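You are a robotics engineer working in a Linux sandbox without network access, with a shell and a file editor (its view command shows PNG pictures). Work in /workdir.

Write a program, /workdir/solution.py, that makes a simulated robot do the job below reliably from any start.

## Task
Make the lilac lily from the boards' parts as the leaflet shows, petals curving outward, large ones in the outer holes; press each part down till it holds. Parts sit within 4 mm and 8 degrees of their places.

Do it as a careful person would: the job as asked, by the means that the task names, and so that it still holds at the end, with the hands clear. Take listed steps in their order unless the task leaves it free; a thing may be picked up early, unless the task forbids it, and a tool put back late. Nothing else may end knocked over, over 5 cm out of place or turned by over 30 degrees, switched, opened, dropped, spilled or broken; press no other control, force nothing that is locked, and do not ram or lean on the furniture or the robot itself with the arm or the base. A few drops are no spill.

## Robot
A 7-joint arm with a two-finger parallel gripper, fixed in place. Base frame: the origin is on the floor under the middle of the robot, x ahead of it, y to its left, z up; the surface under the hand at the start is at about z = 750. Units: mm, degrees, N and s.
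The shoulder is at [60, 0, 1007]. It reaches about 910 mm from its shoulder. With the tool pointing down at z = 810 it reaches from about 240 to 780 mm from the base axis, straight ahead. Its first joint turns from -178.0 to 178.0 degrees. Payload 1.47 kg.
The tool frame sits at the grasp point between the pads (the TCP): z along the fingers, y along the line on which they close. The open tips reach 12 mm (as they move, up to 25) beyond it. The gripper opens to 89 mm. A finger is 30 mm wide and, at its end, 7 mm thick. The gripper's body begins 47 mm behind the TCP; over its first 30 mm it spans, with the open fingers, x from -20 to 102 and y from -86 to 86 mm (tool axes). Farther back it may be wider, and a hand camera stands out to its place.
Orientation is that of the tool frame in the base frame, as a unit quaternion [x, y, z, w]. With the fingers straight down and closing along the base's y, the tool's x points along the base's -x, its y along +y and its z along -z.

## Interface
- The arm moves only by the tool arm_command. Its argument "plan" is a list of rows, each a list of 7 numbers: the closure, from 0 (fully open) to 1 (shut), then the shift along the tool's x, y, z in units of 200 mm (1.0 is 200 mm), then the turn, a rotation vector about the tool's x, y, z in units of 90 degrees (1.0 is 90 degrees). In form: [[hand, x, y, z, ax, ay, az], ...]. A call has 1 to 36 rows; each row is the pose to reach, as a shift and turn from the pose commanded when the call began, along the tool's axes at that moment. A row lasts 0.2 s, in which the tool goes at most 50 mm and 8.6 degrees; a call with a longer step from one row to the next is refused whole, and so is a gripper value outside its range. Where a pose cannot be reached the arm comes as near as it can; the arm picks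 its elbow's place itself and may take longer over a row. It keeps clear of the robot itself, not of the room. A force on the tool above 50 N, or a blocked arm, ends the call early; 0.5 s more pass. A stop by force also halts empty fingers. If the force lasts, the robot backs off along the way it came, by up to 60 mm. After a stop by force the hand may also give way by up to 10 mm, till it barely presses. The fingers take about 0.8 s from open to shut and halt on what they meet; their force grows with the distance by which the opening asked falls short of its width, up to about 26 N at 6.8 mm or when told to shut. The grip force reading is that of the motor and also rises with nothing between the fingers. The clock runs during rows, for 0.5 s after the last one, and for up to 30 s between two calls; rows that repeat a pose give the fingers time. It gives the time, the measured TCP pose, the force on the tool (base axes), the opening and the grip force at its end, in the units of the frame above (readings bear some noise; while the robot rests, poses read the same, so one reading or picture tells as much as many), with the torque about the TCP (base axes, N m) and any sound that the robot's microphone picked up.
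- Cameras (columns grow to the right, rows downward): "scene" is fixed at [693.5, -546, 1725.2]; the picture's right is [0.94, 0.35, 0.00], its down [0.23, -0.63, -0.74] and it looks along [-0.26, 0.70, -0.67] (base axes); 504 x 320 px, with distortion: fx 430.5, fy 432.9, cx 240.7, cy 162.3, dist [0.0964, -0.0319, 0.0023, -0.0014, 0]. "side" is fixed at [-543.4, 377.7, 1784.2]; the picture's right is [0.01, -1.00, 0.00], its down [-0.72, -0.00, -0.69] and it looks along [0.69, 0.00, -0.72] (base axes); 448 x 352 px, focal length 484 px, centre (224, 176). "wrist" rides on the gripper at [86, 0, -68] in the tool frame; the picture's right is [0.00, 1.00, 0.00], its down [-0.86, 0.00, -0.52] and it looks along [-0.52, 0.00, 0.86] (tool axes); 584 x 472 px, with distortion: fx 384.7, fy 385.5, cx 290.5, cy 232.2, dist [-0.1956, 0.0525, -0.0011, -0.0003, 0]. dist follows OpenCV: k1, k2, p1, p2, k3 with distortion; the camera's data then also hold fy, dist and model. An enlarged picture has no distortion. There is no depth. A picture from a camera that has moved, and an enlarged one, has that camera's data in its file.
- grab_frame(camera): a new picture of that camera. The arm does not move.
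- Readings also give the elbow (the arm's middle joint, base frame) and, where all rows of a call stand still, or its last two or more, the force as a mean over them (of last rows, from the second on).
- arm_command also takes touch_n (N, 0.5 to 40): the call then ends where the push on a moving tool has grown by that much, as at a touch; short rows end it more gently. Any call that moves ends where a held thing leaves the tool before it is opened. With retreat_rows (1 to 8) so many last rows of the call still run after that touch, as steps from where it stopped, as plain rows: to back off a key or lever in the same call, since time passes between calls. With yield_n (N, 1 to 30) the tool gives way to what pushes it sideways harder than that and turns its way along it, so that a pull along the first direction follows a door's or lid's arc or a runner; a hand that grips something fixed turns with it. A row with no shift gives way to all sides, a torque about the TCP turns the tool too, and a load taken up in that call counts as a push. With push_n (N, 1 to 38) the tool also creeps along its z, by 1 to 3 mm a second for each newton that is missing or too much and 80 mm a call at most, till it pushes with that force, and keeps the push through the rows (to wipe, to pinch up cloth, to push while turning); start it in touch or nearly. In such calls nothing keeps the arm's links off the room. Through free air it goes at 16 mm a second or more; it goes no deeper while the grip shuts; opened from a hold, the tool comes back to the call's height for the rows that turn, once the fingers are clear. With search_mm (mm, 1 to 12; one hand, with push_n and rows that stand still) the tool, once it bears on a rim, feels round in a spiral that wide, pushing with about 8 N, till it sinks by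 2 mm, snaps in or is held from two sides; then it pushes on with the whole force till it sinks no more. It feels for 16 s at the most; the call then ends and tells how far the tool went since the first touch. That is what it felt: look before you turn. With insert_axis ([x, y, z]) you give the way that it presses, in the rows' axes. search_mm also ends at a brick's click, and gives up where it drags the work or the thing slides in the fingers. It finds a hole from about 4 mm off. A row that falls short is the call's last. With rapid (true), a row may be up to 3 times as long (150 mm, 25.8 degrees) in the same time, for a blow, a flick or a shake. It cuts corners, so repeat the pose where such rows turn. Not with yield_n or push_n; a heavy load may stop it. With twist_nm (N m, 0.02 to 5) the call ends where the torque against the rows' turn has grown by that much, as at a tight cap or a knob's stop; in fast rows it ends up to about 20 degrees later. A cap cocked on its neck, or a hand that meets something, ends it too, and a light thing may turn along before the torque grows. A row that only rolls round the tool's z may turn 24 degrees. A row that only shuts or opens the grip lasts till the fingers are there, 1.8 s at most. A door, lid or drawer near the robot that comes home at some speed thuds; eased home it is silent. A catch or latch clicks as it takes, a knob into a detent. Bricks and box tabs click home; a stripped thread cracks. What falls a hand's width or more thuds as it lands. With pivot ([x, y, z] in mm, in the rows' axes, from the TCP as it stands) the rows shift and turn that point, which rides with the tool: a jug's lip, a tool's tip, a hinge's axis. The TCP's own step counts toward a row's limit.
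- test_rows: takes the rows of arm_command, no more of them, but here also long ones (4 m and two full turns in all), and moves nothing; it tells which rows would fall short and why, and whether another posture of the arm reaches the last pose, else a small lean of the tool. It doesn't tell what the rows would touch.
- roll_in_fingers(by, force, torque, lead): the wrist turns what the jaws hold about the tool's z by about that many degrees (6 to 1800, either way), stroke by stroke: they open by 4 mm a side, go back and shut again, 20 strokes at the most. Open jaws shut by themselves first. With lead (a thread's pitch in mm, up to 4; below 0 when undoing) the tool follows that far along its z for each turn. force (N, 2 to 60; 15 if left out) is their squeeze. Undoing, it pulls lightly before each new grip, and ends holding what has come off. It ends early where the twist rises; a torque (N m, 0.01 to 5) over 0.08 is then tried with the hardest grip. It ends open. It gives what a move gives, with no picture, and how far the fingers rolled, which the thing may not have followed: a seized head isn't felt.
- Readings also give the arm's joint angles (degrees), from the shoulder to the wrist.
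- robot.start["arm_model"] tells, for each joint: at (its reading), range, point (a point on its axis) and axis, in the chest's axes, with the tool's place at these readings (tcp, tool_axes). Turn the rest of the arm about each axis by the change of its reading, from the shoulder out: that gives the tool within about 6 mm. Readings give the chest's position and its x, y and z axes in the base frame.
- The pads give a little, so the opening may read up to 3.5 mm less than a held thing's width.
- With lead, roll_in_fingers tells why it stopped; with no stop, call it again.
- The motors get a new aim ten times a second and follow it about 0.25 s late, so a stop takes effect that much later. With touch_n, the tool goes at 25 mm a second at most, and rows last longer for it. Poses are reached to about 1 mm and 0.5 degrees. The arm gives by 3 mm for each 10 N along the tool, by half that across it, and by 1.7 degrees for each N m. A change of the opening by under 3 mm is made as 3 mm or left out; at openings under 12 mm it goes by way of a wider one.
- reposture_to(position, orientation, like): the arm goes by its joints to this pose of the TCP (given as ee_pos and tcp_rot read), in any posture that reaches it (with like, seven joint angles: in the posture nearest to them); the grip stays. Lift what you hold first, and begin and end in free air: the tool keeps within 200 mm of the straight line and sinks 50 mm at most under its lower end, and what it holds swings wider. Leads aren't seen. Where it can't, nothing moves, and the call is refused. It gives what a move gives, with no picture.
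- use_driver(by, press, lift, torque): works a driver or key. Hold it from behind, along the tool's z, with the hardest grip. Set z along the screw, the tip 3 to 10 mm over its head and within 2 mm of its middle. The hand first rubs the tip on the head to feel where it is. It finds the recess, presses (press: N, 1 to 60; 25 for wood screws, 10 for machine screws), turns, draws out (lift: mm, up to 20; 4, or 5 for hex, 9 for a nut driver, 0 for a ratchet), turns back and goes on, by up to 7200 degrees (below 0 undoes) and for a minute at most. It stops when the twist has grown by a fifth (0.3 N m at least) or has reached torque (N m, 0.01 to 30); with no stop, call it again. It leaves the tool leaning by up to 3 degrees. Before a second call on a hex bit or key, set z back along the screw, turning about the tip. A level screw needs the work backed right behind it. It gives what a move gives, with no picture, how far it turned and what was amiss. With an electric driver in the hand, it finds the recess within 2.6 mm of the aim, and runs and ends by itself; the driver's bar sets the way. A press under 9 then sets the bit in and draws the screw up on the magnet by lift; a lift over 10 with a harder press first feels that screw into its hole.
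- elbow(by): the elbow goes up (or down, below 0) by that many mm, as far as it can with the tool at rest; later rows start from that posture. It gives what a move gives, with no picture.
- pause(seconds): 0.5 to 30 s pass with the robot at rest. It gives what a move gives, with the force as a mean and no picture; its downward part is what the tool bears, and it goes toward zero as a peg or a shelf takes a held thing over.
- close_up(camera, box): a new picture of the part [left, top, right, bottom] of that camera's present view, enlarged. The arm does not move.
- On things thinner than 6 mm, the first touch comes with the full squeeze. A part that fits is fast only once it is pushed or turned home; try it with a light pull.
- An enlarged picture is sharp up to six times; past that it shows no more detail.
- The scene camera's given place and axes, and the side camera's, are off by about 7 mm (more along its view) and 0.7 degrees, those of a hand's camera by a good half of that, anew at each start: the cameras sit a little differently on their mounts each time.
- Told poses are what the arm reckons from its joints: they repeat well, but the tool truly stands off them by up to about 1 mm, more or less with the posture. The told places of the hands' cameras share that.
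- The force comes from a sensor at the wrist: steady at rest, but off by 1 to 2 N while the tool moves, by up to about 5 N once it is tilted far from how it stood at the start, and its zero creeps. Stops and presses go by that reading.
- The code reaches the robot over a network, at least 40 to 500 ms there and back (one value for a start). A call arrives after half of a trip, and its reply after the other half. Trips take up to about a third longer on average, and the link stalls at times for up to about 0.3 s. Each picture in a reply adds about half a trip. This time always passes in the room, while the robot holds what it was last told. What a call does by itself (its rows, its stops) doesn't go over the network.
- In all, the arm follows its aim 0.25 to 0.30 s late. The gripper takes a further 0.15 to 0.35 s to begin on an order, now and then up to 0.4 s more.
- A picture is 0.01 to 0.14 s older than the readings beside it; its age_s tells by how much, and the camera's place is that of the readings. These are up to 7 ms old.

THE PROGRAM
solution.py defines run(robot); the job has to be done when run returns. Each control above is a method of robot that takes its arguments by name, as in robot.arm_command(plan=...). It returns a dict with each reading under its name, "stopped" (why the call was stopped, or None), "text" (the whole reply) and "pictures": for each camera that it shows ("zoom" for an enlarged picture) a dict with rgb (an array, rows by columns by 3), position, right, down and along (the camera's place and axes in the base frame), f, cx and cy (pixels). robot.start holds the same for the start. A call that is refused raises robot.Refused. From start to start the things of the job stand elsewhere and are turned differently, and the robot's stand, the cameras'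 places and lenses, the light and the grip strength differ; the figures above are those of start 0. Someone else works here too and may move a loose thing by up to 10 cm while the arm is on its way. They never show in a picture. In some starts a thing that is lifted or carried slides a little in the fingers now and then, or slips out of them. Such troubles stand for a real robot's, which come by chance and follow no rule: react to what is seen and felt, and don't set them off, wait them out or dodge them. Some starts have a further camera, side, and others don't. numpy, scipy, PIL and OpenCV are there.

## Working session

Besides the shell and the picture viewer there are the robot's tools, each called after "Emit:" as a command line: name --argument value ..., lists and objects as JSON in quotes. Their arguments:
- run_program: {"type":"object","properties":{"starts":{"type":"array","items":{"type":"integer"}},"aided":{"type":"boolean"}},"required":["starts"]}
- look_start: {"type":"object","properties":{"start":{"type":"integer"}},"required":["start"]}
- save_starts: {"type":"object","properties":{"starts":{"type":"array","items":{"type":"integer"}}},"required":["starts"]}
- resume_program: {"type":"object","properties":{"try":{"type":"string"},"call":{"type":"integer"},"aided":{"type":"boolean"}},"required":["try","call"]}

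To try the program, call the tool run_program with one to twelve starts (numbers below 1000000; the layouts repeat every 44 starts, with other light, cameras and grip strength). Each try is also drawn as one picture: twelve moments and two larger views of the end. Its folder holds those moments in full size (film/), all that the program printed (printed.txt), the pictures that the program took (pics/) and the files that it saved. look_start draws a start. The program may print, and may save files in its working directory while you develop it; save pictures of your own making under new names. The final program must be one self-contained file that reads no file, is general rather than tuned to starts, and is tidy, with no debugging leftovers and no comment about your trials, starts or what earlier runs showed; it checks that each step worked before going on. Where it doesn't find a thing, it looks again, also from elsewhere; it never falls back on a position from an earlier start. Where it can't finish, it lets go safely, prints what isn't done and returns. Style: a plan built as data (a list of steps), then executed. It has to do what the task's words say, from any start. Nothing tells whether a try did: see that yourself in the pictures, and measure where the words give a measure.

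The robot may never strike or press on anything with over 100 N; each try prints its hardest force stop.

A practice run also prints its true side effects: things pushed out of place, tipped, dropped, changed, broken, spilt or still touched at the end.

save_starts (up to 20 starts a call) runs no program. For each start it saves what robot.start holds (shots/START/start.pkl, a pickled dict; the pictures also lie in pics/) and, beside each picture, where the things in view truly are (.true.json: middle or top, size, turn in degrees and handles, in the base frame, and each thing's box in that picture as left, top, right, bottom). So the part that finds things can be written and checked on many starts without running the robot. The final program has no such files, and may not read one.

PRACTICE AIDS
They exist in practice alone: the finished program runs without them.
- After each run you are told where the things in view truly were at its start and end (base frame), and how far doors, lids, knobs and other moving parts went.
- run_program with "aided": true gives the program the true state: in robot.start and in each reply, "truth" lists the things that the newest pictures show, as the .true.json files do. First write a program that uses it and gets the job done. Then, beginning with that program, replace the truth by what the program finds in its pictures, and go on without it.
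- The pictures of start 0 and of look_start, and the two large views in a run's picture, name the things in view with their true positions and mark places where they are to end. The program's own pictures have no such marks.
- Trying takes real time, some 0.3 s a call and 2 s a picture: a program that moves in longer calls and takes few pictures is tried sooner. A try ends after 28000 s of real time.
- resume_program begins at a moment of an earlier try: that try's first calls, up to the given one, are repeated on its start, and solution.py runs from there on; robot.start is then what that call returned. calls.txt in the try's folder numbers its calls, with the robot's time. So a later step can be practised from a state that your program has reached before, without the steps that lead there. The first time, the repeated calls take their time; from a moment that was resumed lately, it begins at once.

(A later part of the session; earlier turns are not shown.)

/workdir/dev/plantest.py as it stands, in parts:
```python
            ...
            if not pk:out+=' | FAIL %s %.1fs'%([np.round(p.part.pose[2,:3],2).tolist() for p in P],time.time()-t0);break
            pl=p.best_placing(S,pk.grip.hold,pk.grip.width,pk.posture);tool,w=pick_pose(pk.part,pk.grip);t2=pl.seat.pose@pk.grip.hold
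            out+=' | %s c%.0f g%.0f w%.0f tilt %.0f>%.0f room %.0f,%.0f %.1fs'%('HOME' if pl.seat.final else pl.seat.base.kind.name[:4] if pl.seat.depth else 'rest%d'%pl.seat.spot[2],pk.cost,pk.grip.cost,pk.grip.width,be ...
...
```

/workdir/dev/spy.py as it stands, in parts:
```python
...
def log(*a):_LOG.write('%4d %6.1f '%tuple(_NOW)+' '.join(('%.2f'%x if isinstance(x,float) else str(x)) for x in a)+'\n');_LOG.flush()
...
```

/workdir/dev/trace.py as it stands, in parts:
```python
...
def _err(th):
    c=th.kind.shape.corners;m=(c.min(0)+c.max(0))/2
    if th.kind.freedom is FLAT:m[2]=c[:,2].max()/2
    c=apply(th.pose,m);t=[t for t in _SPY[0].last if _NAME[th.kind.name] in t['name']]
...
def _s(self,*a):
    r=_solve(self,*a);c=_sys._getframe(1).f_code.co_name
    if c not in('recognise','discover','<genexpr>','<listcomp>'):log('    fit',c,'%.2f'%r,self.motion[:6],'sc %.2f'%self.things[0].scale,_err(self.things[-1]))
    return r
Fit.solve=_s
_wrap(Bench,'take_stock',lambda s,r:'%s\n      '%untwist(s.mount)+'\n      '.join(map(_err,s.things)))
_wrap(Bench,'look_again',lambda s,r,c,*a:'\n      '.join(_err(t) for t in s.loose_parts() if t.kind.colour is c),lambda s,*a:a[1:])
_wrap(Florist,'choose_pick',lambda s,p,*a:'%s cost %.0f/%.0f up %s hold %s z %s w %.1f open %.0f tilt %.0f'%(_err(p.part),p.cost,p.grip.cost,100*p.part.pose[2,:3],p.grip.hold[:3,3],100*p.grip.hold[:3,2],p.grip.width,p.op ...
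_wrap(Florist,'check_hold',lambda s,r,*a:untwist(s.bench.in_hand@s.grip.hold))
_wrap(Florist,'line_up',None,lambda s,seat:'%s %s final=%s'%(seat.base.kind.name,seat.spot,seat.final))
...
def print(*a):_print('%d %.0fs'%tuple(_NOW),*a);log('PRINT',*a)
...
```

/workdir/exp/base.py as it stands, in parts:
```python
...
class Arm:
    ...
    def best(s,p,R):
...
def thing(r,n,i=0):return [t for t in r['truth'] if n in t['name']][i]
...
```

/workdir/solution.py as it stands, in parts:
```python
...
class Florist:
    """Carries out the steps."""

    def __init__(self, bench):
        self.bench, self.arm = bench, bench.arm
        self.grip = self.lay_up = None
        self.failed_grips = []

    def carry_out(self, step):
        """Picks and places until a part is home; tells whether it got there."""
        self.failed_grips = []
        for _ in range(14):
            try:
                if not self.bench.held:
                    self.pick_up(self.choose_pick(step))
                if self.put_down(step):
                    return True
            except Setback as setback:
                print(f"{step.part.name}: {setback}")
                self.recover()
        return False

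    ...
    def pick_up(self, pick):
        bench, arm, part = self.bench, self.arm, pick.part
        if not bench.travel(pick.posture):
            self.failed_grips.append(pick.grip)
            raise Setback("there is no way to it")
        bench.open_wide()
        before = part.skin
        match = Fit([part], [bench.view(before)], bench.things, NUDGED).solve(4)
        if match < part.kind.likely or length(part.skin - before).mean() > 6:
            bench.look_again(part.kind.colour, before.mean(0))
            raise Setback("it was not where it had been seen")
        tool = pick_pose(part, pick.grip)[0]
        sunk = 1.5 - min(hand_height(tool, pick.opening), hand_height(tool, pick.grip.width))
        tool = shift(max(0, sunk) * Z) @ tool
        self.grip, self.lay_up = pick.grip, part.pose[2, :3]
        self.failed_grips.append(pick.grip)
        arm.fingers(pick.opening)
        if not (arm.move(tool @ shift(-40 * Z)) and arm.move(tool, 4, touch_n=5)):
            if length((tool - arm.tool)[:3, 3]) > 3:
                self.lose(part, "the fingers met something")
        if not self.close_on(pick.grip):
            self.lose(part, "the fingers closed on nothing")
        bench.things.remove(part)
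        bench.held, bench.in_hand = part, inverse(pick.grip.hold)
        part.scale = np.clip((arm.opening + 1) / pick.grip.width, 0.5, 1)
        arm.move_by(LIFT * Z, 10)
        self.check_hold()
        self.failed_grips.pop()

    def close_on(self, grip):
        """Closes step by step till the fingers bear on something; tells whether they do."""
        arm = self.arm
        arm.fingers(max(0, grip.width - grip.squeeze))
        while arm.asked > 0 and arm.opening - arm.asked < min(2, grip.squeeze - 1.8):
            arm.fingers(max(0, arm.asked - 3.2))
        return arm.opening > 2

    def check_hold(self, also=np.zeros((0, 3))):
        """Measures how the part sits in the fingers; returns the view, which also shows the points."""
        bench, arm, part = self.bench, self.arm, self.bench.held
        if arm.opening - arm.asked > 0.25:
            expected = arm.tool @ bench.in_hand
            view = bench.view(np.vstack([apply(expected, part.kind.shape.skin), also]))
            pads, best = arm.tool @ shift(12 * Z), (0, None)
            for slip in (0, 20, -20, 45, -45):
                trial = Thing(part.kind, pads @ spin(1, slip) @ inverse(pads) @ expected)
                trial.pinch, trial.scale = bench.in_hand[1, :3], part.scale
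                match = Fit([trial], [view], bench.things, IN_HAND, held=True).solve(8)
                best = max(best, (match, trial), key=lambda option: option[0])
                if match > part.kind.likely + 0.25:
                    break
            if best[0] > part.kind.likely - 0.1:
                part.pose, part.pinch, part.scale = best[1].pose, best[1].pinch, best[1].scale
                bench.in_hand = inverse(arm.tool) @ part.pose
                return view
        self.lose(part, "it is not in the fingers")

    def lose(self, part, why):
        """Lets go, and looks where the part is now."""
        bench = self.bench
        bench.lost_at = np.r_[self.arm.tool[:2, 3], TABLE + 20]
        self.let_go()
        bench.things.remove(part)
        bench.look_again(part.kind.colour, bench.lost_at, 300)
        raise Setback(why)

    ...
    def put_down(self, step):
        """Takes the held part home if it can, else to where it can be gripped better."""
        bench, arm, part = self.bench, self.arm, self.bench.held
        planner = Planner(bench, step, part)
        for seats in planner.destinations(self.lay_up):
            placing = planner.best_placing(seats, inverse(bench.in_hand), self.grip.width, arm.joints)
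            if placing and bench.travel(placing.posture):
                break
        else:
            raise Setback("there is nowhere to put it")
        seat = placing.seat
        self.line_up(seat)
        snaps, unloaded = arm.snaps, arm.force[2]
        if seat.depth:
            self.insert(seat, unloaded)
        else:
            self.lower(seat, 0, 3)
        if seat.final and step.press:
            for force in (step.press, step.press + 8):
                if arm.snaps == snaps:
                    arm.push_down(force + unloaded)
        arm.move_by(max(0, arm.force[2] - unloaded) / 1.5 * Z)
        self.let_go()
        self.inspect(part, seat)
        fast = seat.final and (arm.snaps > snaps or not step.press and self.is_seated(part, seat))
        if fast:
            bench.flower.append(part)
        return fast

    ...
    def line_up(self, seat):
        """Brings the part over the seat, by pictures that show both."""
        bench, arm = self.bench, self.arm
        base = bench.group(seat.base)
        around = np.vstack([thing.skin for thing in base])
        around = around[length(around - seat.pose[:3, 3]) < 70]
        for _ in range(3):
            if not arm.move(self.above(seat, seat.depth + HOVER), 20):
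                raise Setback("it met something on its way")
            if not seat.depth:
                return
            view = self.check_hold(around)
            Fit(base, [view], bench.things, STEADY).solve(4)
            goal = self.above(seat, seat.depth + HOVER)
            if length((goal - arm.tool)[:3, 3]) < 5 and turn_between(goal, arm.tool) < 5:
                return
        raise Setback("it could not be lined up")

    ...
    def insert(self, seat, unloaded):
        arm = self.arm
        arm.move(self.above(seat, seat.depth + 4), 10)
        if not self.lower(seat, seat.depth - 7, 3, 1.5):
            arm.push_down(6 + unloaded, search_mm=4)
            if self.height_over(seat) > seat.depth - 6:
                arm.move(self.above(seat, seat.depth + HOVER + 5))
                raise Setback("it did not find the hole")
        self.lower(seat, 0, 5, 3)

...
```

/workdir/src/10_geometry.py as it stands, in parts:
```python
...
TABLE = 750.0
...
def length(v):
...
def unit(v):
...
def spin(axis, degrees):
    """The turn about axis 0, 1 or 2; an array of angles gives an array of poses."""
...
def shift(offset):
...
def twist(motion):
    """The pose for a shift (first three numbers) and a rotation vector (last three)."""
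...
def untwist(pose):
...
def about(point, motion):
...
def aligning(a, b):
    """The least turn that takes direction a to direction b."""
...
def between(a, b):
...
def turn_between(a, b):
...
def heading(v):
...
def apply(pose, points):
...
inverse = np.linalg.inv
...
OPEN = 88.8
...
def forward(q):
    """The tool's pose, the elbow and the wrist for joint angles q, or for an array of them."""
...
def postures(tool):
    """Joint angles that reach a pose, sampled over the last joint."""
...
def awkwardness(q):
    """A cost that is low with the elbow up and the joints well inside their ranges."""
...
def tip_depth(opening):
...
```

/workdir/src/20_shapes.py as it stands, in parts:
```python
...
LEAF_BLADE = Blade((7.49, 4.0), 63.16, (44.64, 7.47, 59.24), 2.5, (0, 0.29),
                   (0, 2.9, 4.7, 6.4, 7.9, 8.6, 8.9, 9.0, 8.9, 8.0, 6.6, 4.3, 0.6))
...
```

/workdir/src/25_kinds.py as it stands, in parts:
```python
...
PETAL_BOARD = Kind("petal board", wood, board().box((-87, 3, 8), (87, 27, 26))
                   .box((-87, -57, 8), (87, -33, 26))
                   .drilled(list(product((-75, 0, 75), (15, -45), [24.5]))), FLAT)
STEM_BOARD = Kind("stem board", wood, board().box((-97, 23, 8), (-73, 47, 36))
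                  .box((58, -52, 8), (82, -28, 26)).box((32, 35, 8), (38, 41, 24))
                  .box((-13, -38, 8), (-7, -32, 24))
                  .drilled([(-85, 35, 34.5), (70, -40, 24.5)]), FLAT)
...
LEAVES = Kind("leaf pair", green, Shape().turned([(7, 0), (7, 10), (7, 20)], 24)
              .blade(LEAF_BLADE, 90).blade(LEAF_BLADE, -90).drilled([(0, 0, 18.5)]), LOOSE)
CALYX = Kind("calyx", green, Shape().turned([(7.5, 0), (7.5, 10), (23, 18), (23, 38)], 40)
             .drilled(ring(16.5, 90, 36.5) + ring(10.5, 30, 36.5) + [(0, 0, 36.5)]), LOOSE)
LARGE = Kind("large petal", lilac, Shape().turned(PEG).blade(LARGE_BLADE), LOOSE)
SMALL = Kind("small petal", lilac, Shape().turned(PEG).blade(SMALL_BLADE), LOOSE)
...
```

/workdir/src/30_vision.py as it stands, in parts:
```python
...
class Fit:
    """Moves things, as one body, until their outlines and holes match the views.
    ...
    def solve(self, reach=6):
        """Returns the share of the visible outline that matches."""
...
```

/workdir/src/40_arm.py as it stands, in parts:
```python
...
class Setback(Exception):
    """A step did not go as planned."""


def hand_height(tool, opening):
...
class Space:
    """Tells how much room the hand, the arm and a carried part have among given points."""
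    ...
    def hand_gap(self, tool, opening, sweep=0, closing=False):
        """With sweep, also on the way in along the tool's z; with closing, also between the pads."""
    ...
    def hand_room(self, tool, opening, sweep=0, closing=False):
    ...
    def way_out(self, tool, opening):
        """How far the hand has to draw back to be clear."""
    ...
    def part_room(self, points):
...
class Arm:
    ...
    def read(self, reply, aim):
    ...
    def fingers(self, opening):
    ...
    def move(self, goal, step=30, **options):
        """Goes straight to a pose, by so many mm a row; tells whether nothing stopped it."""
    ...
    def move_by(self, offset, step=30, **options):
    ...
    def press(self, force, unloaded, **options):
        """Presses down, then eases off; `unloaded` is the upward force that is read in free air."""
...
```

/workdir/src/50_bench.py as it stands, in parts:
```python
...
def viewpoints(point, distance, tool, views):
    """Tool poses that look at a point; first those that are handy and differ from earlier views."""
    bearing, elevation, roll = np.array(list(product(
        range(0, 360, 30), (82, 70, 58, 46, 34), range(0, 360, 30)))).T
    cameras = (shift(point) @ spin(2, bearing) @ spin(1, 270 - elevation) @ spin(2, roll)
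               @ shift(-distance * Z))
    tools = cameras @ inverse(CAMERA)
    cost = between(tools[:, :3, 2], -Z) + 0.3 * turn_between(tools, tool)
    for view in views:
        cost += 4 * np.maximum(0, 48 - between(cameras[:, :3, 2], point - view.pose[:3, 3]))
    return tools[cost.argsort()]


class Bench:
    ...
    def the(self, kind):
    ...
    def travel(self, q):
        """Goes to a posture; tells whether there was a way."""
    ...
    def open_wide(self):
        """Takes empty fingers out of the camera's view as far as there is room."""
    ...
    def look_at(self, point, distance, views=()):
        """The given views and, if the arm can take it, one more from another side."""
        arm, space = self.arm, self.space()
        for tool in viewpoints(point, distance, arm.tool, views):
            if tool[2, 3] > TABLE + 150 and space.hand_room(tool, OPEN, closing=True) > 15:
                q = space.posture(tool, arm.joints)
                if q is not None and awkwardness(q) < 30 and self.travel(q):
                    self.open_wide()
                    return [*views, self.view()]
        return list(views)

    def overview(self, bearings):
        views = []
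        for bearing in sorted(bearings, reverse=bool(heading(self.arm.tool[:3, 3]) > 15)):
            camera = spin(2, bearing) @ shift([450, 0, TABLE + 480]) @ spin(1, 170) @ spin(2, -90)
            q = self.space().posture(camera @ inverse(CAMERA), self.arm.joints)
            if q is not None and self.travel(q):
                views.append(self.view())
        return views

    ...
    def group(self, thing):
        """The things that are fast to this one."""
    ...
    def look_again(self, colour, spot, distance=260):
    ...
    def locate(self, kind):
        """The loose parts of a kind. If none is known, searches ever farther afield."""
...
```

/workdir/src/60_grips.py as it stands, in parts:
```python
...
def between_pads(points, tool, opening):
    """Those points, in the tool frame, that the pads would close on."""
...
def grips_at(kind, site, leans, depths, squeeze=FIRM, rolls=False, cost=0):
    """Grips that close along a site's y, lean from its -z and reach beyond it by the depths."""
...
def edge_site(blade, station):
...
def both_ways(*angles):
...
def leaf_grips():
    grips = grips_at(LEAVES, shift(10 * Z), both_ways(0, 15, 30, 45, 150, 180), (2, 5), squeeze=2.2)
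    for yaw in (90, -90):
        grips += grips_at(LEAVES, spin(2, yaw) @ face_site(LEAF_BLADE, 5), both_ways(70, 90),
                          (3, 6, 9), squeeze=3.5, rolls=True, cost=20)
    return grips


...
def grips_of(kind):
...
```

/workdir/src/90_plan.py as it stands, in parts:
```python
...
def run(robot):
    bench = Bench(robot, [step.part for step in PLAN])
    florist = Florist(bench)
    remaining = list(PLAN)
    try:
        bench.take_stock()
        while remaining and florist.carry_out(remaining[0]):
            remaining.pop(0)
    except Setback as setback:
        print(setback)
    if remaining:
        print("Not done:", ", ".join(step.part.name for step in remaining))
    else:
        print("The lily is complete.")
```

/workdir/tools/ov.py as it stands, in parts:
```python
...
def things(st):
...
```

```bash
cd /workdir && python - <<'E'
p='/workdir/src/60_grips.py';s=open(p).read()
s=s.replace('''    for yaw in (90, -90):
''','''    for yaw in (90, -90):
        grips += grips_at(LEAVES, spin(2, yaw) @ edge_site(LEAF_BLADE, 6), both_ways(0, 15, 30, 45),
                          (6, 9, 12), squeeze=2.8, cost=10)
''')
s=s.replace('both_ways(0, 15, 30, 45, 150, 180), (2, 5), squeeze=2.2)','both_ways(0, 15, 30, 45, 150, 180), (-4, -1, 2, 5),\n                     squeeze=2.2)')
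s=s.replace('(3, 6, 9), squeeze=3.5, rolls=True, cost=20)','(3, 6, 9), squeeze=2.5, rolls=True, cost=20)')
open(p,'w').write(s)

p='/workdir/src/50_bench.py';s=open(p).read()
a=s.index('        for tool in viewpoints(point');b=s.index('    def overview')
s=s[:a]+'''
        def judge(cost, tool):
            if tool[2, 3] > TABLE + 150 and space.hand_room(tool, OPEN, closing=True) > 15:
                q = space.posture(tool, arm.joints)
                if q is not None and awkwardness(q) < 30:
                    return Stance(cost + 0.2 * abs(q - arm.joints).max(), q)

        stance = cheapest(viewpoints(point, distance, arm.tool, views), judge, 12)
        if stance and self.travel(stance.posture):
            self.open_wide()
            return [*views, self.view()]
        return list(views)

'''+s[b:]
s=s.replace('''    """Tool poses that look at a point; first those that are handy and differ from earlier views."""''','''    """Tool poses that look at a point; those that are handy and unlike earlier views cost least."""''')
s=s.replace('0.3 * turn_between(tools, tool)','0.15 * turn_between(tools, tool)')
s=s.replace('''    return tools[cost.argsort()]
''','''    return zip(cost, tools)


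def cheapest(options, judge, patience):
    """Judges (cost, ...) options, cheap ones first, until so many have passed; returns the best."""
    passed = []
    for option in sorted(options, key=lambda option: option[0]):
        if len(passed) == patience or any(best.cost < option[0] + 3 for best in passed):
            break
        passed += filter(None, [judge(*option)])
    return min(passed, key=lambda best: best.cost, default=None)


Stance = namedtuple("Stance", "cost posture")
''')
open(p,'w').write(s)
E
cat > src/70_planner.py <<'E'

# ---------------------------------------------------------------- choosing grips and seats

HOVER = 10      # the gap over a seat at which a part is lined up
LIFT = 60       # a part is lifted by this much before it is carried
APPROACH = 70   # the hand takes a last look from this far behind a grip
PLAY = 8        # the fingers open at least this much wider than a part


class Seat(namedtuple("Seat", "base spot turn depth final")):
    """A place for a part on a base; it goes on or in by `depth`."""

    @property
    def pose(self):
        base = self.base.pose
        return shift(apply(base, self.spot)) @ spin(2, heading(base[:3, 0])) @ self.turn


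Pick = namedtuple("Pick", "cost part grip opening posture")
Placing = namedtuple("Placing", "cost seat posture")

# Which way may be up, in a part's own frame, when it is set on the table; the handiest ways first.
# From the last of them, petals and leaves tip over onto their sides.
PETAL_RESTS = [[(1, -0.45, 0.3), (-1, -0.45, 0.3), (0, -1, 1)], [(0, 0.45, 1), (0, 0.15, 1)]]
RESTS = {LARGE: PETAL_RESTS, SMALL: PETAL_RESTS, CALYX: [[Z], [X, Y, -X, -Y]],
         LEAVES: [[Z], [(0, 1, 0.25), (0, -1, 0.25)], [(1, 0, 0.1), (-1, 0, 0.1)]]}


def pick_pose(part, grip):
    """Where the tool goes for a grip, and how wide the part is between the fingers there."""
    tool, skin = part.pose @ grip.hold, part.skin
    if grip.rolls:
        pinched = apply(tool, between_pads(skin, tool, grip.width))
        roll = untwist(aligning(tool[:3, 1], tool[:3, 1] * [1, 1, 0]))
        tool = about(pinched[pinched[:, 2].argmin()], twist(roll / max(1, length(roll) / 35))) @ tool
    local = apply(inverse(tool), skin)
    across = np.r_[0, local[(abs(local[:, 0]) < 17) & (local[:, 2] < tip_depth(16) + 2), 1]]
    return tool @ shift((across.min() + across.max()) / 2 * Y), min(np.ptp(across), OPEN - PLAY)


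def release_opening(grip):
    return grip.width + (3 if grip.rolls else 1) * PLAY


class Planner:
    """Finds a grip on a part and a seat for it that the arm has room and reach for."""

    def __init__(self, bench, step, part):
        self.bench, self.step, self.part = bench, step, part
        self.space = bench.space([part])
        self.own = Space(part.kind.shape.skin)

    def destinations(self, up):
        """Lists of seats, best first, for a part that lay with `up` on top."""
        yield self.final_seats()
        yield [] if self.part.kind in (LEAVES, CALYX) else self.stands()
        handier = True
        for ups in RESTS.get(self.part.kind, []):
            handier = handier and between(np.array(ups), up).min() > 45
            yield sum(map(self.free_spots, ups), []) if handier else []
        yield self.free_spots(up)

    def final_seats(self):
        step, bench = self.step, self.bench
        base = bench.the(step.base)
        offset = heading(bench.the(step.facing).pose[:3, 0]) - heading(base.pose[:3, 0])
        seats = [Seat(base, spot, spin(2, offset + yaw), step.depth, True) for spot, yaw in step.places]
        taken = [thing.pose[:3, 3] for thing in bench.things
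                 if thing.kind is step.part and thing is not self.part]
        return [seat for seat in seats if all(length(seat.pose[:3, 3] - at) > 12 for at in taken)]

    def stands(self):
        """The free holes of the boards."""
        seats, skin = [], self.own.points[::5]
        for base in map(self.bench.the, (STEM_BOARD, PETAL_BOARD)):
            around = self.bench.space([self.part, base])
            holes = [Seat(base, hole - 15 * Z, spin(2, yaw), 16.5, False)
                     for hole in base.kind.shape.holes for yaw in range(0, 360, 20)]
            seats += [seat for seat in holes if around.part_room(apply(seat.pose, skin)) > 8]
        return seats

    def free_spots(self, up):
        """Spots on the bare table, beside and between the boards."""
        base, turn = self.bench.the(PETAL_BOARD), aligning(up, Z) @ shift(-self.part.kind.shape.middle)
        turn = shift(-apply(turn, self.own.points)[:, 2].min() * Z) @ turn
        spots = np.array(list(product(range(-90, 480, 30), range(10, 190, 30), [0])))
        places = apply(base.pose, spots)
        cost = 0.1 * abs(length(places[:, :2]) - 520) - self.space.tree.query(places)[0].clip(0, 80)
        return [Seat(base, spot + drop * Z, spin(2, yaw) @ turn, 0, False)
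                for spot in spots[cost.argsort()[:4:3]] for drop in (1, 12, 25)
                for yaw in range(0, 360, 45)]

    def best_pick(self, seats, avoid, hurdles):
        """The best grip for these seats that keeps clear of the hurdles, if possible unlike some."""
        ups = np.unique(np.round([seat.turn[2, :3] for seat in seats], 3), axis=0)
        options = []
        for grip in grips_of(self.part.kind):
            axes = (self.part.pose @ grip.hold)[:3, :3]
            first, last = between(axes[:, 2], -Z), between(grip.hold[:3, 2], -ups).min()
            if first < 65 and last < 100 and (grip.rolls or abs(axes[2, 1]) < 0.7):
                cost = (grip.cost + 0.15 * first + max(0, first - 48) + 0.3 * last + max(0, last - 60)
                        + 25 * axes[2, 1] ** 2
                        + 25 * sum(turn_between(grip.hold, other.hold) < 12 for other in avoid))
                options.append((cost, grip))
        return cheapest([option for option in options if self.suits(option[1], seats[0])],
                        lambda cost, grip: self.pick(cost, grip, seats, hurdles), 5)

    def suits(self, grip, seat):
        """A part that is held by its faces is bent out of line, and cannot be pressed home."""
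        return not (grip.rolls and seat.final and self.step.press)

    def pick(self, cost, grip, seats, hurdles):
        tool, width = pick_pose(self.part, grip)
        opening, shut, joints = width + PLAY, 0.7 * grip.width, self.bench.arm.joints
        if min(hand_height(tool, opening), hand_height(tool, shut)) < 1.5:
            return None
        room = min(hurdles.hand_gap(tool, opening, APPROACH, closing=True), hurdles.hand_gap(tool, shut))
        if room < 1.5 or self.own.hand_gap(inverse(self.part.pose) @ tool, opening) < 1.5:
            return None
        posture = self.space.posture(tool @ shift(-APPROACH * Z), joints, [tool, shift(LIFT * Z) @ tool])
        placing = posture is not None and self.best_placing(seats, grip, posture, 2)
        if not placing:
            return None
        cost += (2 * max(0, 4 - room) + 0.3 * awkwardness(posture) + 0.02 * abs(posture - joints).max()
                 + placing.cost)
        wider = min(OPEN, opening + 6)
        has_room = hurdles.hand_gap(tool, wider, APPROACH) >= min(room, 4) and hand_height(tool, wider) > 1
        return Pick(cost, self.part, grip, wider if has_room else opening, posture)

    def best_placing(self, seats, grip, posture, patience=6):
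        options, start = [], forward(posture)[0]
        for seat in seats:
            tool = seat.pose @ grip.hold
            backward = -tool[:2, 2] @ unit(tool[:2, 3])
            drop = 0 if seat.depth else seat.spot[2]
            if self.suits(grip, seat) and (seat.depth or abs(tool[2, 1]) < 0.7):
                options.append((15 * max(0, backward + 0.3) + 0.02 * turn_between(tool, start)
                                + 0.005 * length((tool - start)[:3, 3]) + drop, seat, tool))
        return cheapest(options, lambda *option: self.placing(*option, grip, posture), patience)

    def placing(self, cost, seat, tool, grip, near):
        space, opening, hover = self.space, release_opening(grip), shift((seat.depth + HOVER) * Z)
        if hand_height(tool, opening) < 1.5 or not len(postures(hover @ tool)):
            return None
        room = min(space.hand_gap(tool, opening, APPROACH), space.hand_gap(hover @ tool, grip.width))
        if room < 1.5:
            return None
        back = max(space.way_out(tool, opening), self.own.way_out(grip.hold, opening))
        skin, inward = apply(hover @ seat.pose, self.own.points[::4]), -unit(tool[:3, 3] * [1, 1, 0])
        for entry in (20 * Z, 45 * Z, 20 * Z + 60 * inward, 20 * Z + 70 * seat.pose[:3, 1],
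                      75 * Z + 60 * inward, 80 * Z):
            way = np.linspace(0.2, 1, 9)[:, None, None] * entry + skin
            start = shift(entry) @ hover @ tool
            if (space.part_room(way[-1]) > 15 and space.hand_room(start, grip.width) > 15
                    and space.part_room(way.reshape(-1, 3)) > 2):
                posture = space.posture(start, near, [hover @ tool, tool, tool @ shift(-back * Z)])
                if posture is not None:
                    return Placing(cost + 4 * max(0, 6 - room) + 0.3 * awkwardness(posture)
                                   + 0.02 * abs(posture - near).max(), seat, posture)
        return None

E
cat > src/80_hands.py <<'E'

# ---------------------------------------------------------------- doing it

IN_HAND = (1, 0.7, 4, 3, 4, 3, 0.03)
NUDGED = (1, 1, 1, 3, 3, 3, 0)
STEADY = (0.3, 0.3, 0.2, 0.02, 0.02, 0.5, 0)


class Florist:
    """Carries out the steps."""

    def __init__(self, bench):
        self.bench, self.arm = bench, bench.arm
        self.grip = self.lay_up = None
        self.failed_grips, self.placings = [], []

    def carry_out(self, step):
        """Picks and places until a part is home; tells whether it got there."""
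        self.failed_grips = []
        for _ in range(14):
            try:
                if not self.bench.held:
                    self.pick_up(self.choose_pick(step))
                if self.put_down(step):
                    return True
            except Setback as setback:
                print(f"{step.part.name}: {setback}")
        return False

    def choose_pick(self, step):
        bench = self.bench
        planners = [Planner(bench, step, part) for part in bench.locate(step.part)]
        for choices in zip(*(planner.destinations(planner.part.pose[2, :3]) for planner in planners)):
            picks = [planner.best_pick(seats, self.failed_grips, planner.space)
                     for planner, seats in zip(planners, choices) if seats]
            if any(picks):
                return min(filter(None, picks), key=lambda pick: pick.cost)
        raise Stuck(f"no {step.part.name} could be {'gripped' if planners else 'found'}")

    def pick_up(self, pick):
        bench, arm, part = self.bench, self.arm, pick.part
        if not bench.travel(pick.posture):
            self.failed_grips.append(pick.grip)
            raise Setback("there is no way to it")
        bench.open_wide()
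        before = part.skin
        match = Fit([part], [bench.view(before)], bench.things, NUDGED).solve(4)
        if match < part.kind.likely or length(part.skin - before).mean() > 6:
            bench.look_again(part.kind.colour, before.mean(0))
            raise Setback("it was not where it had been seen")
        tool = pick_pose(part, pick.grip)[0]
        sunk = 1.5 - min(hand_height(tool, pick.opening), hand_height(tool, 0.7 * pick.grip.width))
        tool = shift(max(0, sunk) * Z) @ tool
        self.grip, self.lay_up, self.placings = pick.grip, part.pose[2, :3], []
        self.failed_grips.append(pick.grip)
        arm.fingers(pick.opening)
        if not (arm.move(tool @ shift(-35 * Z)) and arm.move(tool, 4, touch_n=5)):
            if length((tool - arm.tool)[:3, 3]) > 3:
                self.lose(part, "the fingers met something")
        if not self.close_on(pick.grip):
            self.lose(part, "the fingers closed on nothing")
        bench.things.remove(part)
        bench.held, bench.in_hand = part, inverse(pick.grip.hold)
        arm.move_by(LIFT * Z, 10)
        self.check_hold()
        self.failed_grips.pop()

    def feels_part(self):
        return self.arm.opening > 2 and self.arm.squeeze > 0.35

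    def close_on(self, grip):
        """Closes step by step till the fingers bear on something; tells whether they do."""
        arm = self.arm
        arm.fingers(max(0, grip.width - grip.squeeze))
        while arm.asked > 0 and arm.squeeze < grip.squeeze - 1.6:
            arm.fingers(max(0, arm.asked - 3.2))
        return self.feels_part()

    def check_hold(self, also=np.zeros((0, 3))):
        """Measures how the part sits in the fingers; returns the view, which also shows the points."""
        bench, arm, part = self.bench, self.arm, self.bench.held
        expected = arm.tool @ bench.in_hand
        view = bench.view(np.vstack([apply(expected, part.kind.shape.skin), also]))
        downhill = np.degrees(np.arctan2(-arm.tool[2, 0], -arm.tool[2, 2]))
        pads = arm.tool @ shift(12 * Z) @ spin(1, downhill)
        slips = [pads @ shift(slide * Z) @ spin(1, swivel) @ inverse(pads) @ expected
                 for swivel in (0, 20, -20, 45, -45) for slide in (0, 12)]
        part.pinch, part.scale = bench.in_hand[1, :3], np.clip((arm.opening + 0.5) / self.grip.width, 0.5, 1)
        match = best_fit(part, slips, [view], bench.things, 8, freedom=IN_HAND, pads=pads)
        if match < part.kind.likely - 0.15 * self.feels_part():
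            part.pose = expected
            self.lose(part, "it is not in the fingers")
        bench.in_hand = inverse(arm.tool) @ part.pose
        return view

    @property
    def hold(self):
        """The tool's pose as seen from the foot of the held part."""
        part = self.bench.held
        return inverse(part.foot) @ part.pose @ inverse(self.bench.in_hand)

    def lose(self, part, why):
        """Lets go, and looks where the part is now."""
        bench = self.bench
        bench.lost_at = np.r_[self.arm.tool[:2, 3], TABLE + 20]
        self.let_go()
        bench.things.remove(part)
        bench.look_again(part.kind.colour, bench.lost_at, 300)
        raise Setback(why)

    def put_down(self, step):
        """Takes the held part home if it can, else to where it can be gripped better."""
        bench, arm, part = self.bench, self.arm, self.bench.held
        seat = self.carry(step)
        self.line_up(seat)
        snaps, unloaded = arm.snaps, arm.force[2]
        if seat.depth:
            self.insert(seat, unloaded)
        self.lower(seat, 0, 4, 3)
        if seat.final and step.press:
            for force in (step.press, step.press + 8):
                if arm.snaps == snaps:
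                    arm.press(force, unloaded)
            if arm.snaps == snaps:
                self.back_out(seat, "it did not snap in")
        self.let_go()
        self.inspect(part, seat)
        fast = seat.final and (arm.snaps > snaps or self.is_seated(part, seat))
        if fast:
            bench.flower.append(part)
        return fast

    def carry(self, step):
        """Carries the part to the best kind of seat that has not failed twice in this grip."""
        bench = self.bench
        planner = Planner(bench, step, bench.held)
        for rank, seats in enumerate(planner.destinations(self.lay_up)):
            if self.placings.count(rank) < 2:
                placing = planner.best_placing(seats, self.grip._replace(hold=self.hold), self.arm.joints)
                if placing and bench.travel(placing.posture):
                    self.placings.append(rank)
                    return placing.seat
        raise Stuck(f"there is nowhere to put the {step.part.name}")

    def above(self, seat, height):
        return shift(height * Z) @ seat.pose @ self.hold

    def height_over(self, seat):
        return (self.arm.tool - self.above(seat, 0))[2, 3]

    def line_up(self, seat):
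        """Brings the part over the seat, by pictures that show both."""
        bench, arm = self.bench, self.arm
        base = bench.group(seat.base)
        around = np.vstack([thing.skin for thing in base])
        around = around[length(around - seat.pose[:3, 3]) < 70]
        for _ in range(4):
            arm.move(self.above(seat, seat.depth + HOVER), 5, touch_n=4)
            if not seat.depth:
                return
            view = self.check_hold(around)
            Fit(base, [view], bench.things, STEADY).solve(4)
            goal = self.above(seat, seat.depth + HOVER)
            if length((goal - arm.tool)[:3, 3]) < 5 and turn_between(goal, arm.tool) < 5:
                return
        self.back_out(seat, "it could not be lined up")

    def lower(self, seat, height, force, step):
        """Goes down to a height over the seat, or to a touch; tells whether it got there."""
        self.arm.move_by((height - self.height_over(seat)) * Z, step, touch_n=force)
        return self.height_over(seat) < height + 2

    def insert(self, seat, unloaded):
        arm = self.arm
        arm.move(self.above(seat, seat.depth + 4), 10)
        if not self.lower(seat, seat.depth - 8, 3, 1.5):
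            arm.press(6, unloaded, search_mm=4)
            if self.height_over(seat) > seat.depth - 6:
                self.back_out(seat, "it did not find the hole")

    def back_out(self, seat, why):
        self.arm.move_by((seat.depth + HOVER + 20 - self.height_over(seat)) * Z, 10)
        raise Setback(why)

    def let_go(self):
        """Opens the fingers and draws the hand back till it is clear."""
        bench, arm, part = self.bench, self.arm, self.bench.held
        if part:
            part.pose, part.scale = arm.tool @ inverse(self.hold), 1.0
            bench.things.append(part)
            bench.held = None
        arm.fingers(max(arm.asked, release_opening(self.grip)))
        arm.move(arm.aim @ shift(-bench.space().way_out(arm.tool, arm.opening) * Z), 15)

    def inspect(self, part, seat):
        """Looks where a part has ended up that was let go on a seat."""
        bench = self.bench
        bench.open_wide()
        views = bench.look_at(apply(seat.pose, part.kind.shape.middle), 230, [bench.view()])
        Fit(bench.group(seat.base), views, bench.things).solve(3)
        poses = [seat.pose, part.pose] + [seat.pose @ spin(2, yaw) for yaw in range(20, 360, 20)]
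        if best_fit(part, poses, views, bench.things) < part.kind.likely:
            bench.lost_at = part.middle

    def is_seated(self, part, seat):
        return length((part.pose - seat.pose)[:3, 3]) < 4 and between(part.pose[:3, 2], Z) < 8

E
python - <<'E'
p='/workdir/src/40_arm.py';s=open(p).read()
s=s.replace('''    """A step did not go as planned."""
''','''    """Something did not go as planned, and can be tried again."""


class Stuck(Exception):
    """There is no way to go on."""
''')
open(p,'w').write(s)
p='/workdir/src/90_plan.py';s=open(p).read()
s=s.replace('except Setback as','except (Setback, Stuck) as');open(p,'w').write(s)
p='/workdir/dev/plantest.py';s=open(p).read()
s=s.replace('pk.grip.hold,pk.grip.width,pk.posture','pk.grip,pk.posture');open(p,'w').write(s)
p='/workdir/dev/trace.py';s=open(p).read()
s=s.replace("if c not in('recognise',","if c not in('recognise','best_fit',")
s=s.replace("Fit.solve=_s\n","""Fit.solve=_s
_bf=best_fit
def best_fit(t,*a,**k):
    r=_bf(t,*a,**k);log('    fit',_sys._getframe(1).f_code.co_name,'%.2f'%r,'sc %.2f'%t.scale,_err(t));return r
""")
open(p,'w').write(s)
E
(OMP_NUM_THREADS=1 timeout 550 python dev/plantest.py 0 4 24 10 7 > /tmp/a.txt 2>&1 &  OMP_NUM_THREADS=1 timeout 550 python dev/plantest.py 23 6 13 17 19 28 > /tmp/b.txt 2>&1; wait); cat /tmp/a.txt /tmp/b.txt | sed 's/ room / r/g; s/ tilt / /g' | grep -vE '^(stem|calyx) \| HOME c[0-9]{1,2} '
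```

```text
== 0 holder at 527
leaf  | HOME c13 g0 w14 0>0 r6,5 0.3s
large | peta c63 g19 w14 44>62 r3,9 1.7s | HOME c11 g0 w37 0>0 r20,20 0.4s
large | peta c98 g50 w9 29>64 r4,8 1.5s | HOME c16 g0 w37 15>15 r20,20 0.5s
large | stem c131 g53 w7 4>78 r5,5 0.9s | HOME c23 g0 w37 0>0 r20,20 0.1s
small | peta c65 g28 w9 44>48 r11,9 1.5s | HOME c38 g16 w27 0>0 r20,4 0.4s
small | peta c66 g25 w9 41>57 r2,15 0.5s | HOME c41 g16 w27 0>0 r20,4 0.4s
small | peta c67 g22 w10 32>57 r20,6 0.2s | HOME c43 g16 w27 0>0 r20,4 0.3s
stame | HOME c22 g0 w20 0>0 r20,3 0.3s
== 4 holder at 703
leaf  | FAIL [[-0.0, -0.01, 1.0]] 0.3s
large | HOME c26 g0 w37 11>15 r20,20 0.2s
large | stem c61 g25 w10 8>64 r6,3 0.5s | HOME c12 g0 w37 0>0 r20,20 0.1s
large | FAIL [[-0.0, 0.73, -0.69]] 0.1s
small | peta c54 g13 w11 34>48 r6,8 0.7s | HOME c38 g16 w27 0>0 r20,4 0.4s
small | rest1 c103 g46 w27 1>81 r4,11 0.6s | HOME c46 g16 w27 39>15 r16,5 0.4s
small | FAIL [[-0.82, -0.5, 0.28]] 0.7s
stame | HOME c26 g0 w20 14>15 r20,4 29.6s
== 24 holder at 631
leaf  | HOME c17 g9 w14 0>0 r4,8 0.1s
large | HOME c16 g0 w37 3>0 r19,20 0.3s
large | HOME c16 g0 w37 4>0 r20,20 0.1s
large | peta c59 g13 w12 32>64 r19,9 0.5s | HOME c16 g0 w37 0>0 r20,20 0.1s
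small | HOME c50 g16 w27 5>0 r20,4 0.4s
small | peta c126 g53 w7 1>81 r3,9 0.5s | HOME c49 g12 w27 15>15 r20,2 0.4s
small | FAIL [[0.38, 0.91, -0.18]] 0.2s
stame | HOME c23 g0 w20 0>0 r20,2 0.2s
== 10 holder at 529
leaf  | HOME c21 g4 w14 2>0 r20,8 0.2s
large | HOME c41 g9 w37 21>30 r2,20 0.2s
large | peta c60 g19 w17 45>59 r11,11 0.8s | HOME c12 g0 w37 0>0 r20,20 0.1s
large | FAIL [[-0.91, -0.26, 0.33]] 0.6s
small | peta c67 g25 w9 38>57 r12,15 1.4s | HOME c43 g16 w27 0>0 r20,4 0.5s
small | peta c69 g28 w8 29>55 r3,11 0.9s | HOME c40 g16 w27 0>0 r20,4 0.4s
small | peta c94 g44 w11 15>69 r20,10 0.8s | HOME c54 g12 w27 15>15 r20,2 0.3s
stame | HOME c28 g0 w20 0>0 r20,3 0.2s
== 7 holder at 706
leaf  | HOME c19 g10 w23 3>0 r8,13 0.1s
large | peta c62 g13 w12 36>64 r4,9 1.2s | HOME c13 g0 w37 0>0 r20,20 0.1s
large | peta c65 g19 w17 44>59 r15,12 0.8s | HOME c20 g0 w37 15>15 r20,20 0.2s
large | peta c65 g28 w8 10>62 r6,7 0.4s | HOME c23 g0 w37 15>15 r20,20 0.2s
small | peta c62 g25 w8 33>55 r7,9 0.9s | HOME c42 g16 w27 0>0 r20,4 0.4s
small | stem c94 g44 w11 16>69 r20,10 0.6s | HOME c37 g16 w27 0>0 r20,4 0.2s
small | FAIL [[0.03, 0.97, -0.24]] 0.2s
stame | HOME c26 g0 w20 15>15 r20,4 0.5s
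== 23 holder at 451
leaf  | HOME c94 g29 w8 5>77 r8,8 0.3s
large | peta c69 g28 w8 18>62 r4,10 2.2s | HOME c11 g0 w37 0>0 r20,20 0.1s
large | stem c84 g28 w7 13>64 r20,5 1.6s | HOME c14 g0 w37 0>0 r20,20 0.1s
large | stem c129 g50 w7 12>79 r5,4 0.7s | HOME c21 g0 w37 15>15 r20,20 0.1s
small | peta c69 g22 w10 33>57 r20,6 2.1s | HOME c38 g16 w27 0>0 r20,4 0.9s
small | peta c78 g28 w9 22>48 r7,11 1.8s | HOME c43 g16 w27 0>0 r20,4 0.4s
small | peta c109 g44 w11 12>69 r12,10 1.2s | HOME c58 g10 w27 15>15 r20,2 0.3s
stame | HOME c23 g0 w20 0>0 r20,3 0.3s
== 6 holder at 613
leaf  | HOME c13 g0 w14 2>0 r4,5 0.3s
large | peta c67 g22 w9 35>57 r15,4 1.0s | HOME c12 g0 w37 0>0 r20,20 0.2s
large | peta c85 g28 w8 23>62 r3,6 0.5s | HOME c21 g0 w37 0>0 r20,20 0.2s
large | FAIL [[0.0, 0.7, -0.72]] 0.1s
small | peta c68 g25 w9 37>57 r20,15 0.8s | HOME c37 g16 w27 0>0 r20,4 0.4s
small | peta c83 g28 w9 22>65 r2,3 0.6s | HOME c38 g16 w27 0>0 r20,4 0.4s
small | FAIL [[-0.65, -0.73, 0.21]] 0.4s
stame | HOME c21 g0 w20 0>0 r20,3 0.2s
== 13 holder at 622
leaf  | HOME c12 g0 w14 0>0 r5,5 0.2s
large | HOME c17 g0 w37 4>0 r16,20 0.5s
large | peta c65 g28 w8 18>62 r3,9 1.1s | HOME c17 g0 w37 0>0 r20,20 0.4s
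large | peta c66 g19 w14 29>62 r7,9 0.7s | HOME c14 g0 w37 0>0 r20,20 0.1s
small | peta c74 g25 w8 33>55 r15,10 0.9s | HOME c37 g16 w27 0>0 r20,4 0.4s
small | peta c111 g50 w7 1>83 r5,6 0.6s | HOME c49 g16 w27 0>0 r20,4 0.4s
small | FAIL [[-0.61, -0.76, 0.2]] 0.3s
stame | HOME c22 g0 w20 1>0 r20,3 0.2s
== 17 holder at 452
leaf  | HOME c14 g0 w14 1>0 r5,5 0.2s
large | HOME c14 g0 w37 3>0 r20,20 0.1s
large | peta c64 g13 w12 32>64 r19,9 1.4s | HOME c17 g0 w37 15>15 r20,20 0.1s
large | peta c107 g53 w8 3>75 r2,6 0.7s | HOME c24 g0 w37 0>0 r20,20 0.1s
small | peta c67 g22 w10 32>57 r3,5 1.1s | HOME c40 g16 w27 0>0 r20,4 0.5s
small | peta c77 g28 w9 17>65 r5,3 0.8s | HOME c37 g16 w27 0>0 r16,4 0.4s
small | FAIL [[-0.61, -0.73, 0.3]] 0.4s
stame | HOME c24 g0 w20 0>0 r20,3 0.2s
== 19 holder at 429
leaf  | HOME c13 g0 w14 1>0 r5,5 0.2s
large | HOME c20 g0 w37 4>0 r18,20 0.3s
large | HOME c24 g0 w37 3>0 r20,20 0.2s
large | peta c69 g19 w14 45>54 r6,4 0.7s | HOME c16 g0 w37 0>0 r20,20 0.1s
small | peta c81 g28 w8 28>55 r2,11 1.1s | HOME c37 g16 w27 0>0 r20,4 0.5s
small | peta c131 g50 w7 1>83 r4,6 0.7s | HOME c46 g16 w27 0>0 r20,4 0.5s
small | FAIL [[-0.49, -0.81, 0.33]] 0.3s
stame | HOME c23 g0 w20 0>0 r20,3 0.2s
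== 28 holder at 562
leaf  | HOME c13 g0 w14 1>0 r4,5 0.3s
large | HOME c13 g0 w37 4>0 r20,20 0.1s
large | peta c64 g19 w17 44>59 r20,7 0.5s | HOME c11 g0 w37 0>0 r20,20 0.1s
large | FAIL [] 0.0s
small | peta c75 g28 w9 17>65 r6,3 1.9s | HOME c38 g16 w27 0>0 r20,4 0.4s
small | peta c79 g28 w8 28>55 r4,11 1.4s | HOME c45 g16 w27 0>0 r20,4 0.4s
small | FAIL [[-0.83, -0.52, 0.21]] 0.7s
stame | HOME c23 g0 w20 1>0 r20,3 0.2s
```

```bash
cd /workdir && wc -l src/*.py dev/*.py tools/* && ls runs | tail -20
```

```text
  184 src/10_geometry.py
   93 src/20_shapes.py
   97 src/25_kinds.py
  350 src/30_vision.py
  194 src/40_arm.py
  229 src/50_bench.py
   94 src/60_grips.py
  161 src/70_planner.py
  207 src/80_hands.py
   38 src/90_plan.py
   38 dev/collect.py
   24 dev/off.py
   26 dev/percept.py
   23 dev/plantest.py
   31 dev/spy.py
   53 dev/trace.py
    5 tools/build.sh
   17 tools/lay.py
    6 tools/lay2.py
   13 tools/mont.py
   22 tools/ov.py
   23 tools/rp.py
   12 tools/tagm.py
 1940 total
016_start0
016_start13
016_start19
016_start4
017_start1
017_start10
017_start13
017_start17
017_start18
017_start23
017_start24
017_start28
017_start4
017_start6
017_start7
017_start9
018_start0
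018_start10
018_start23
018_start24
```

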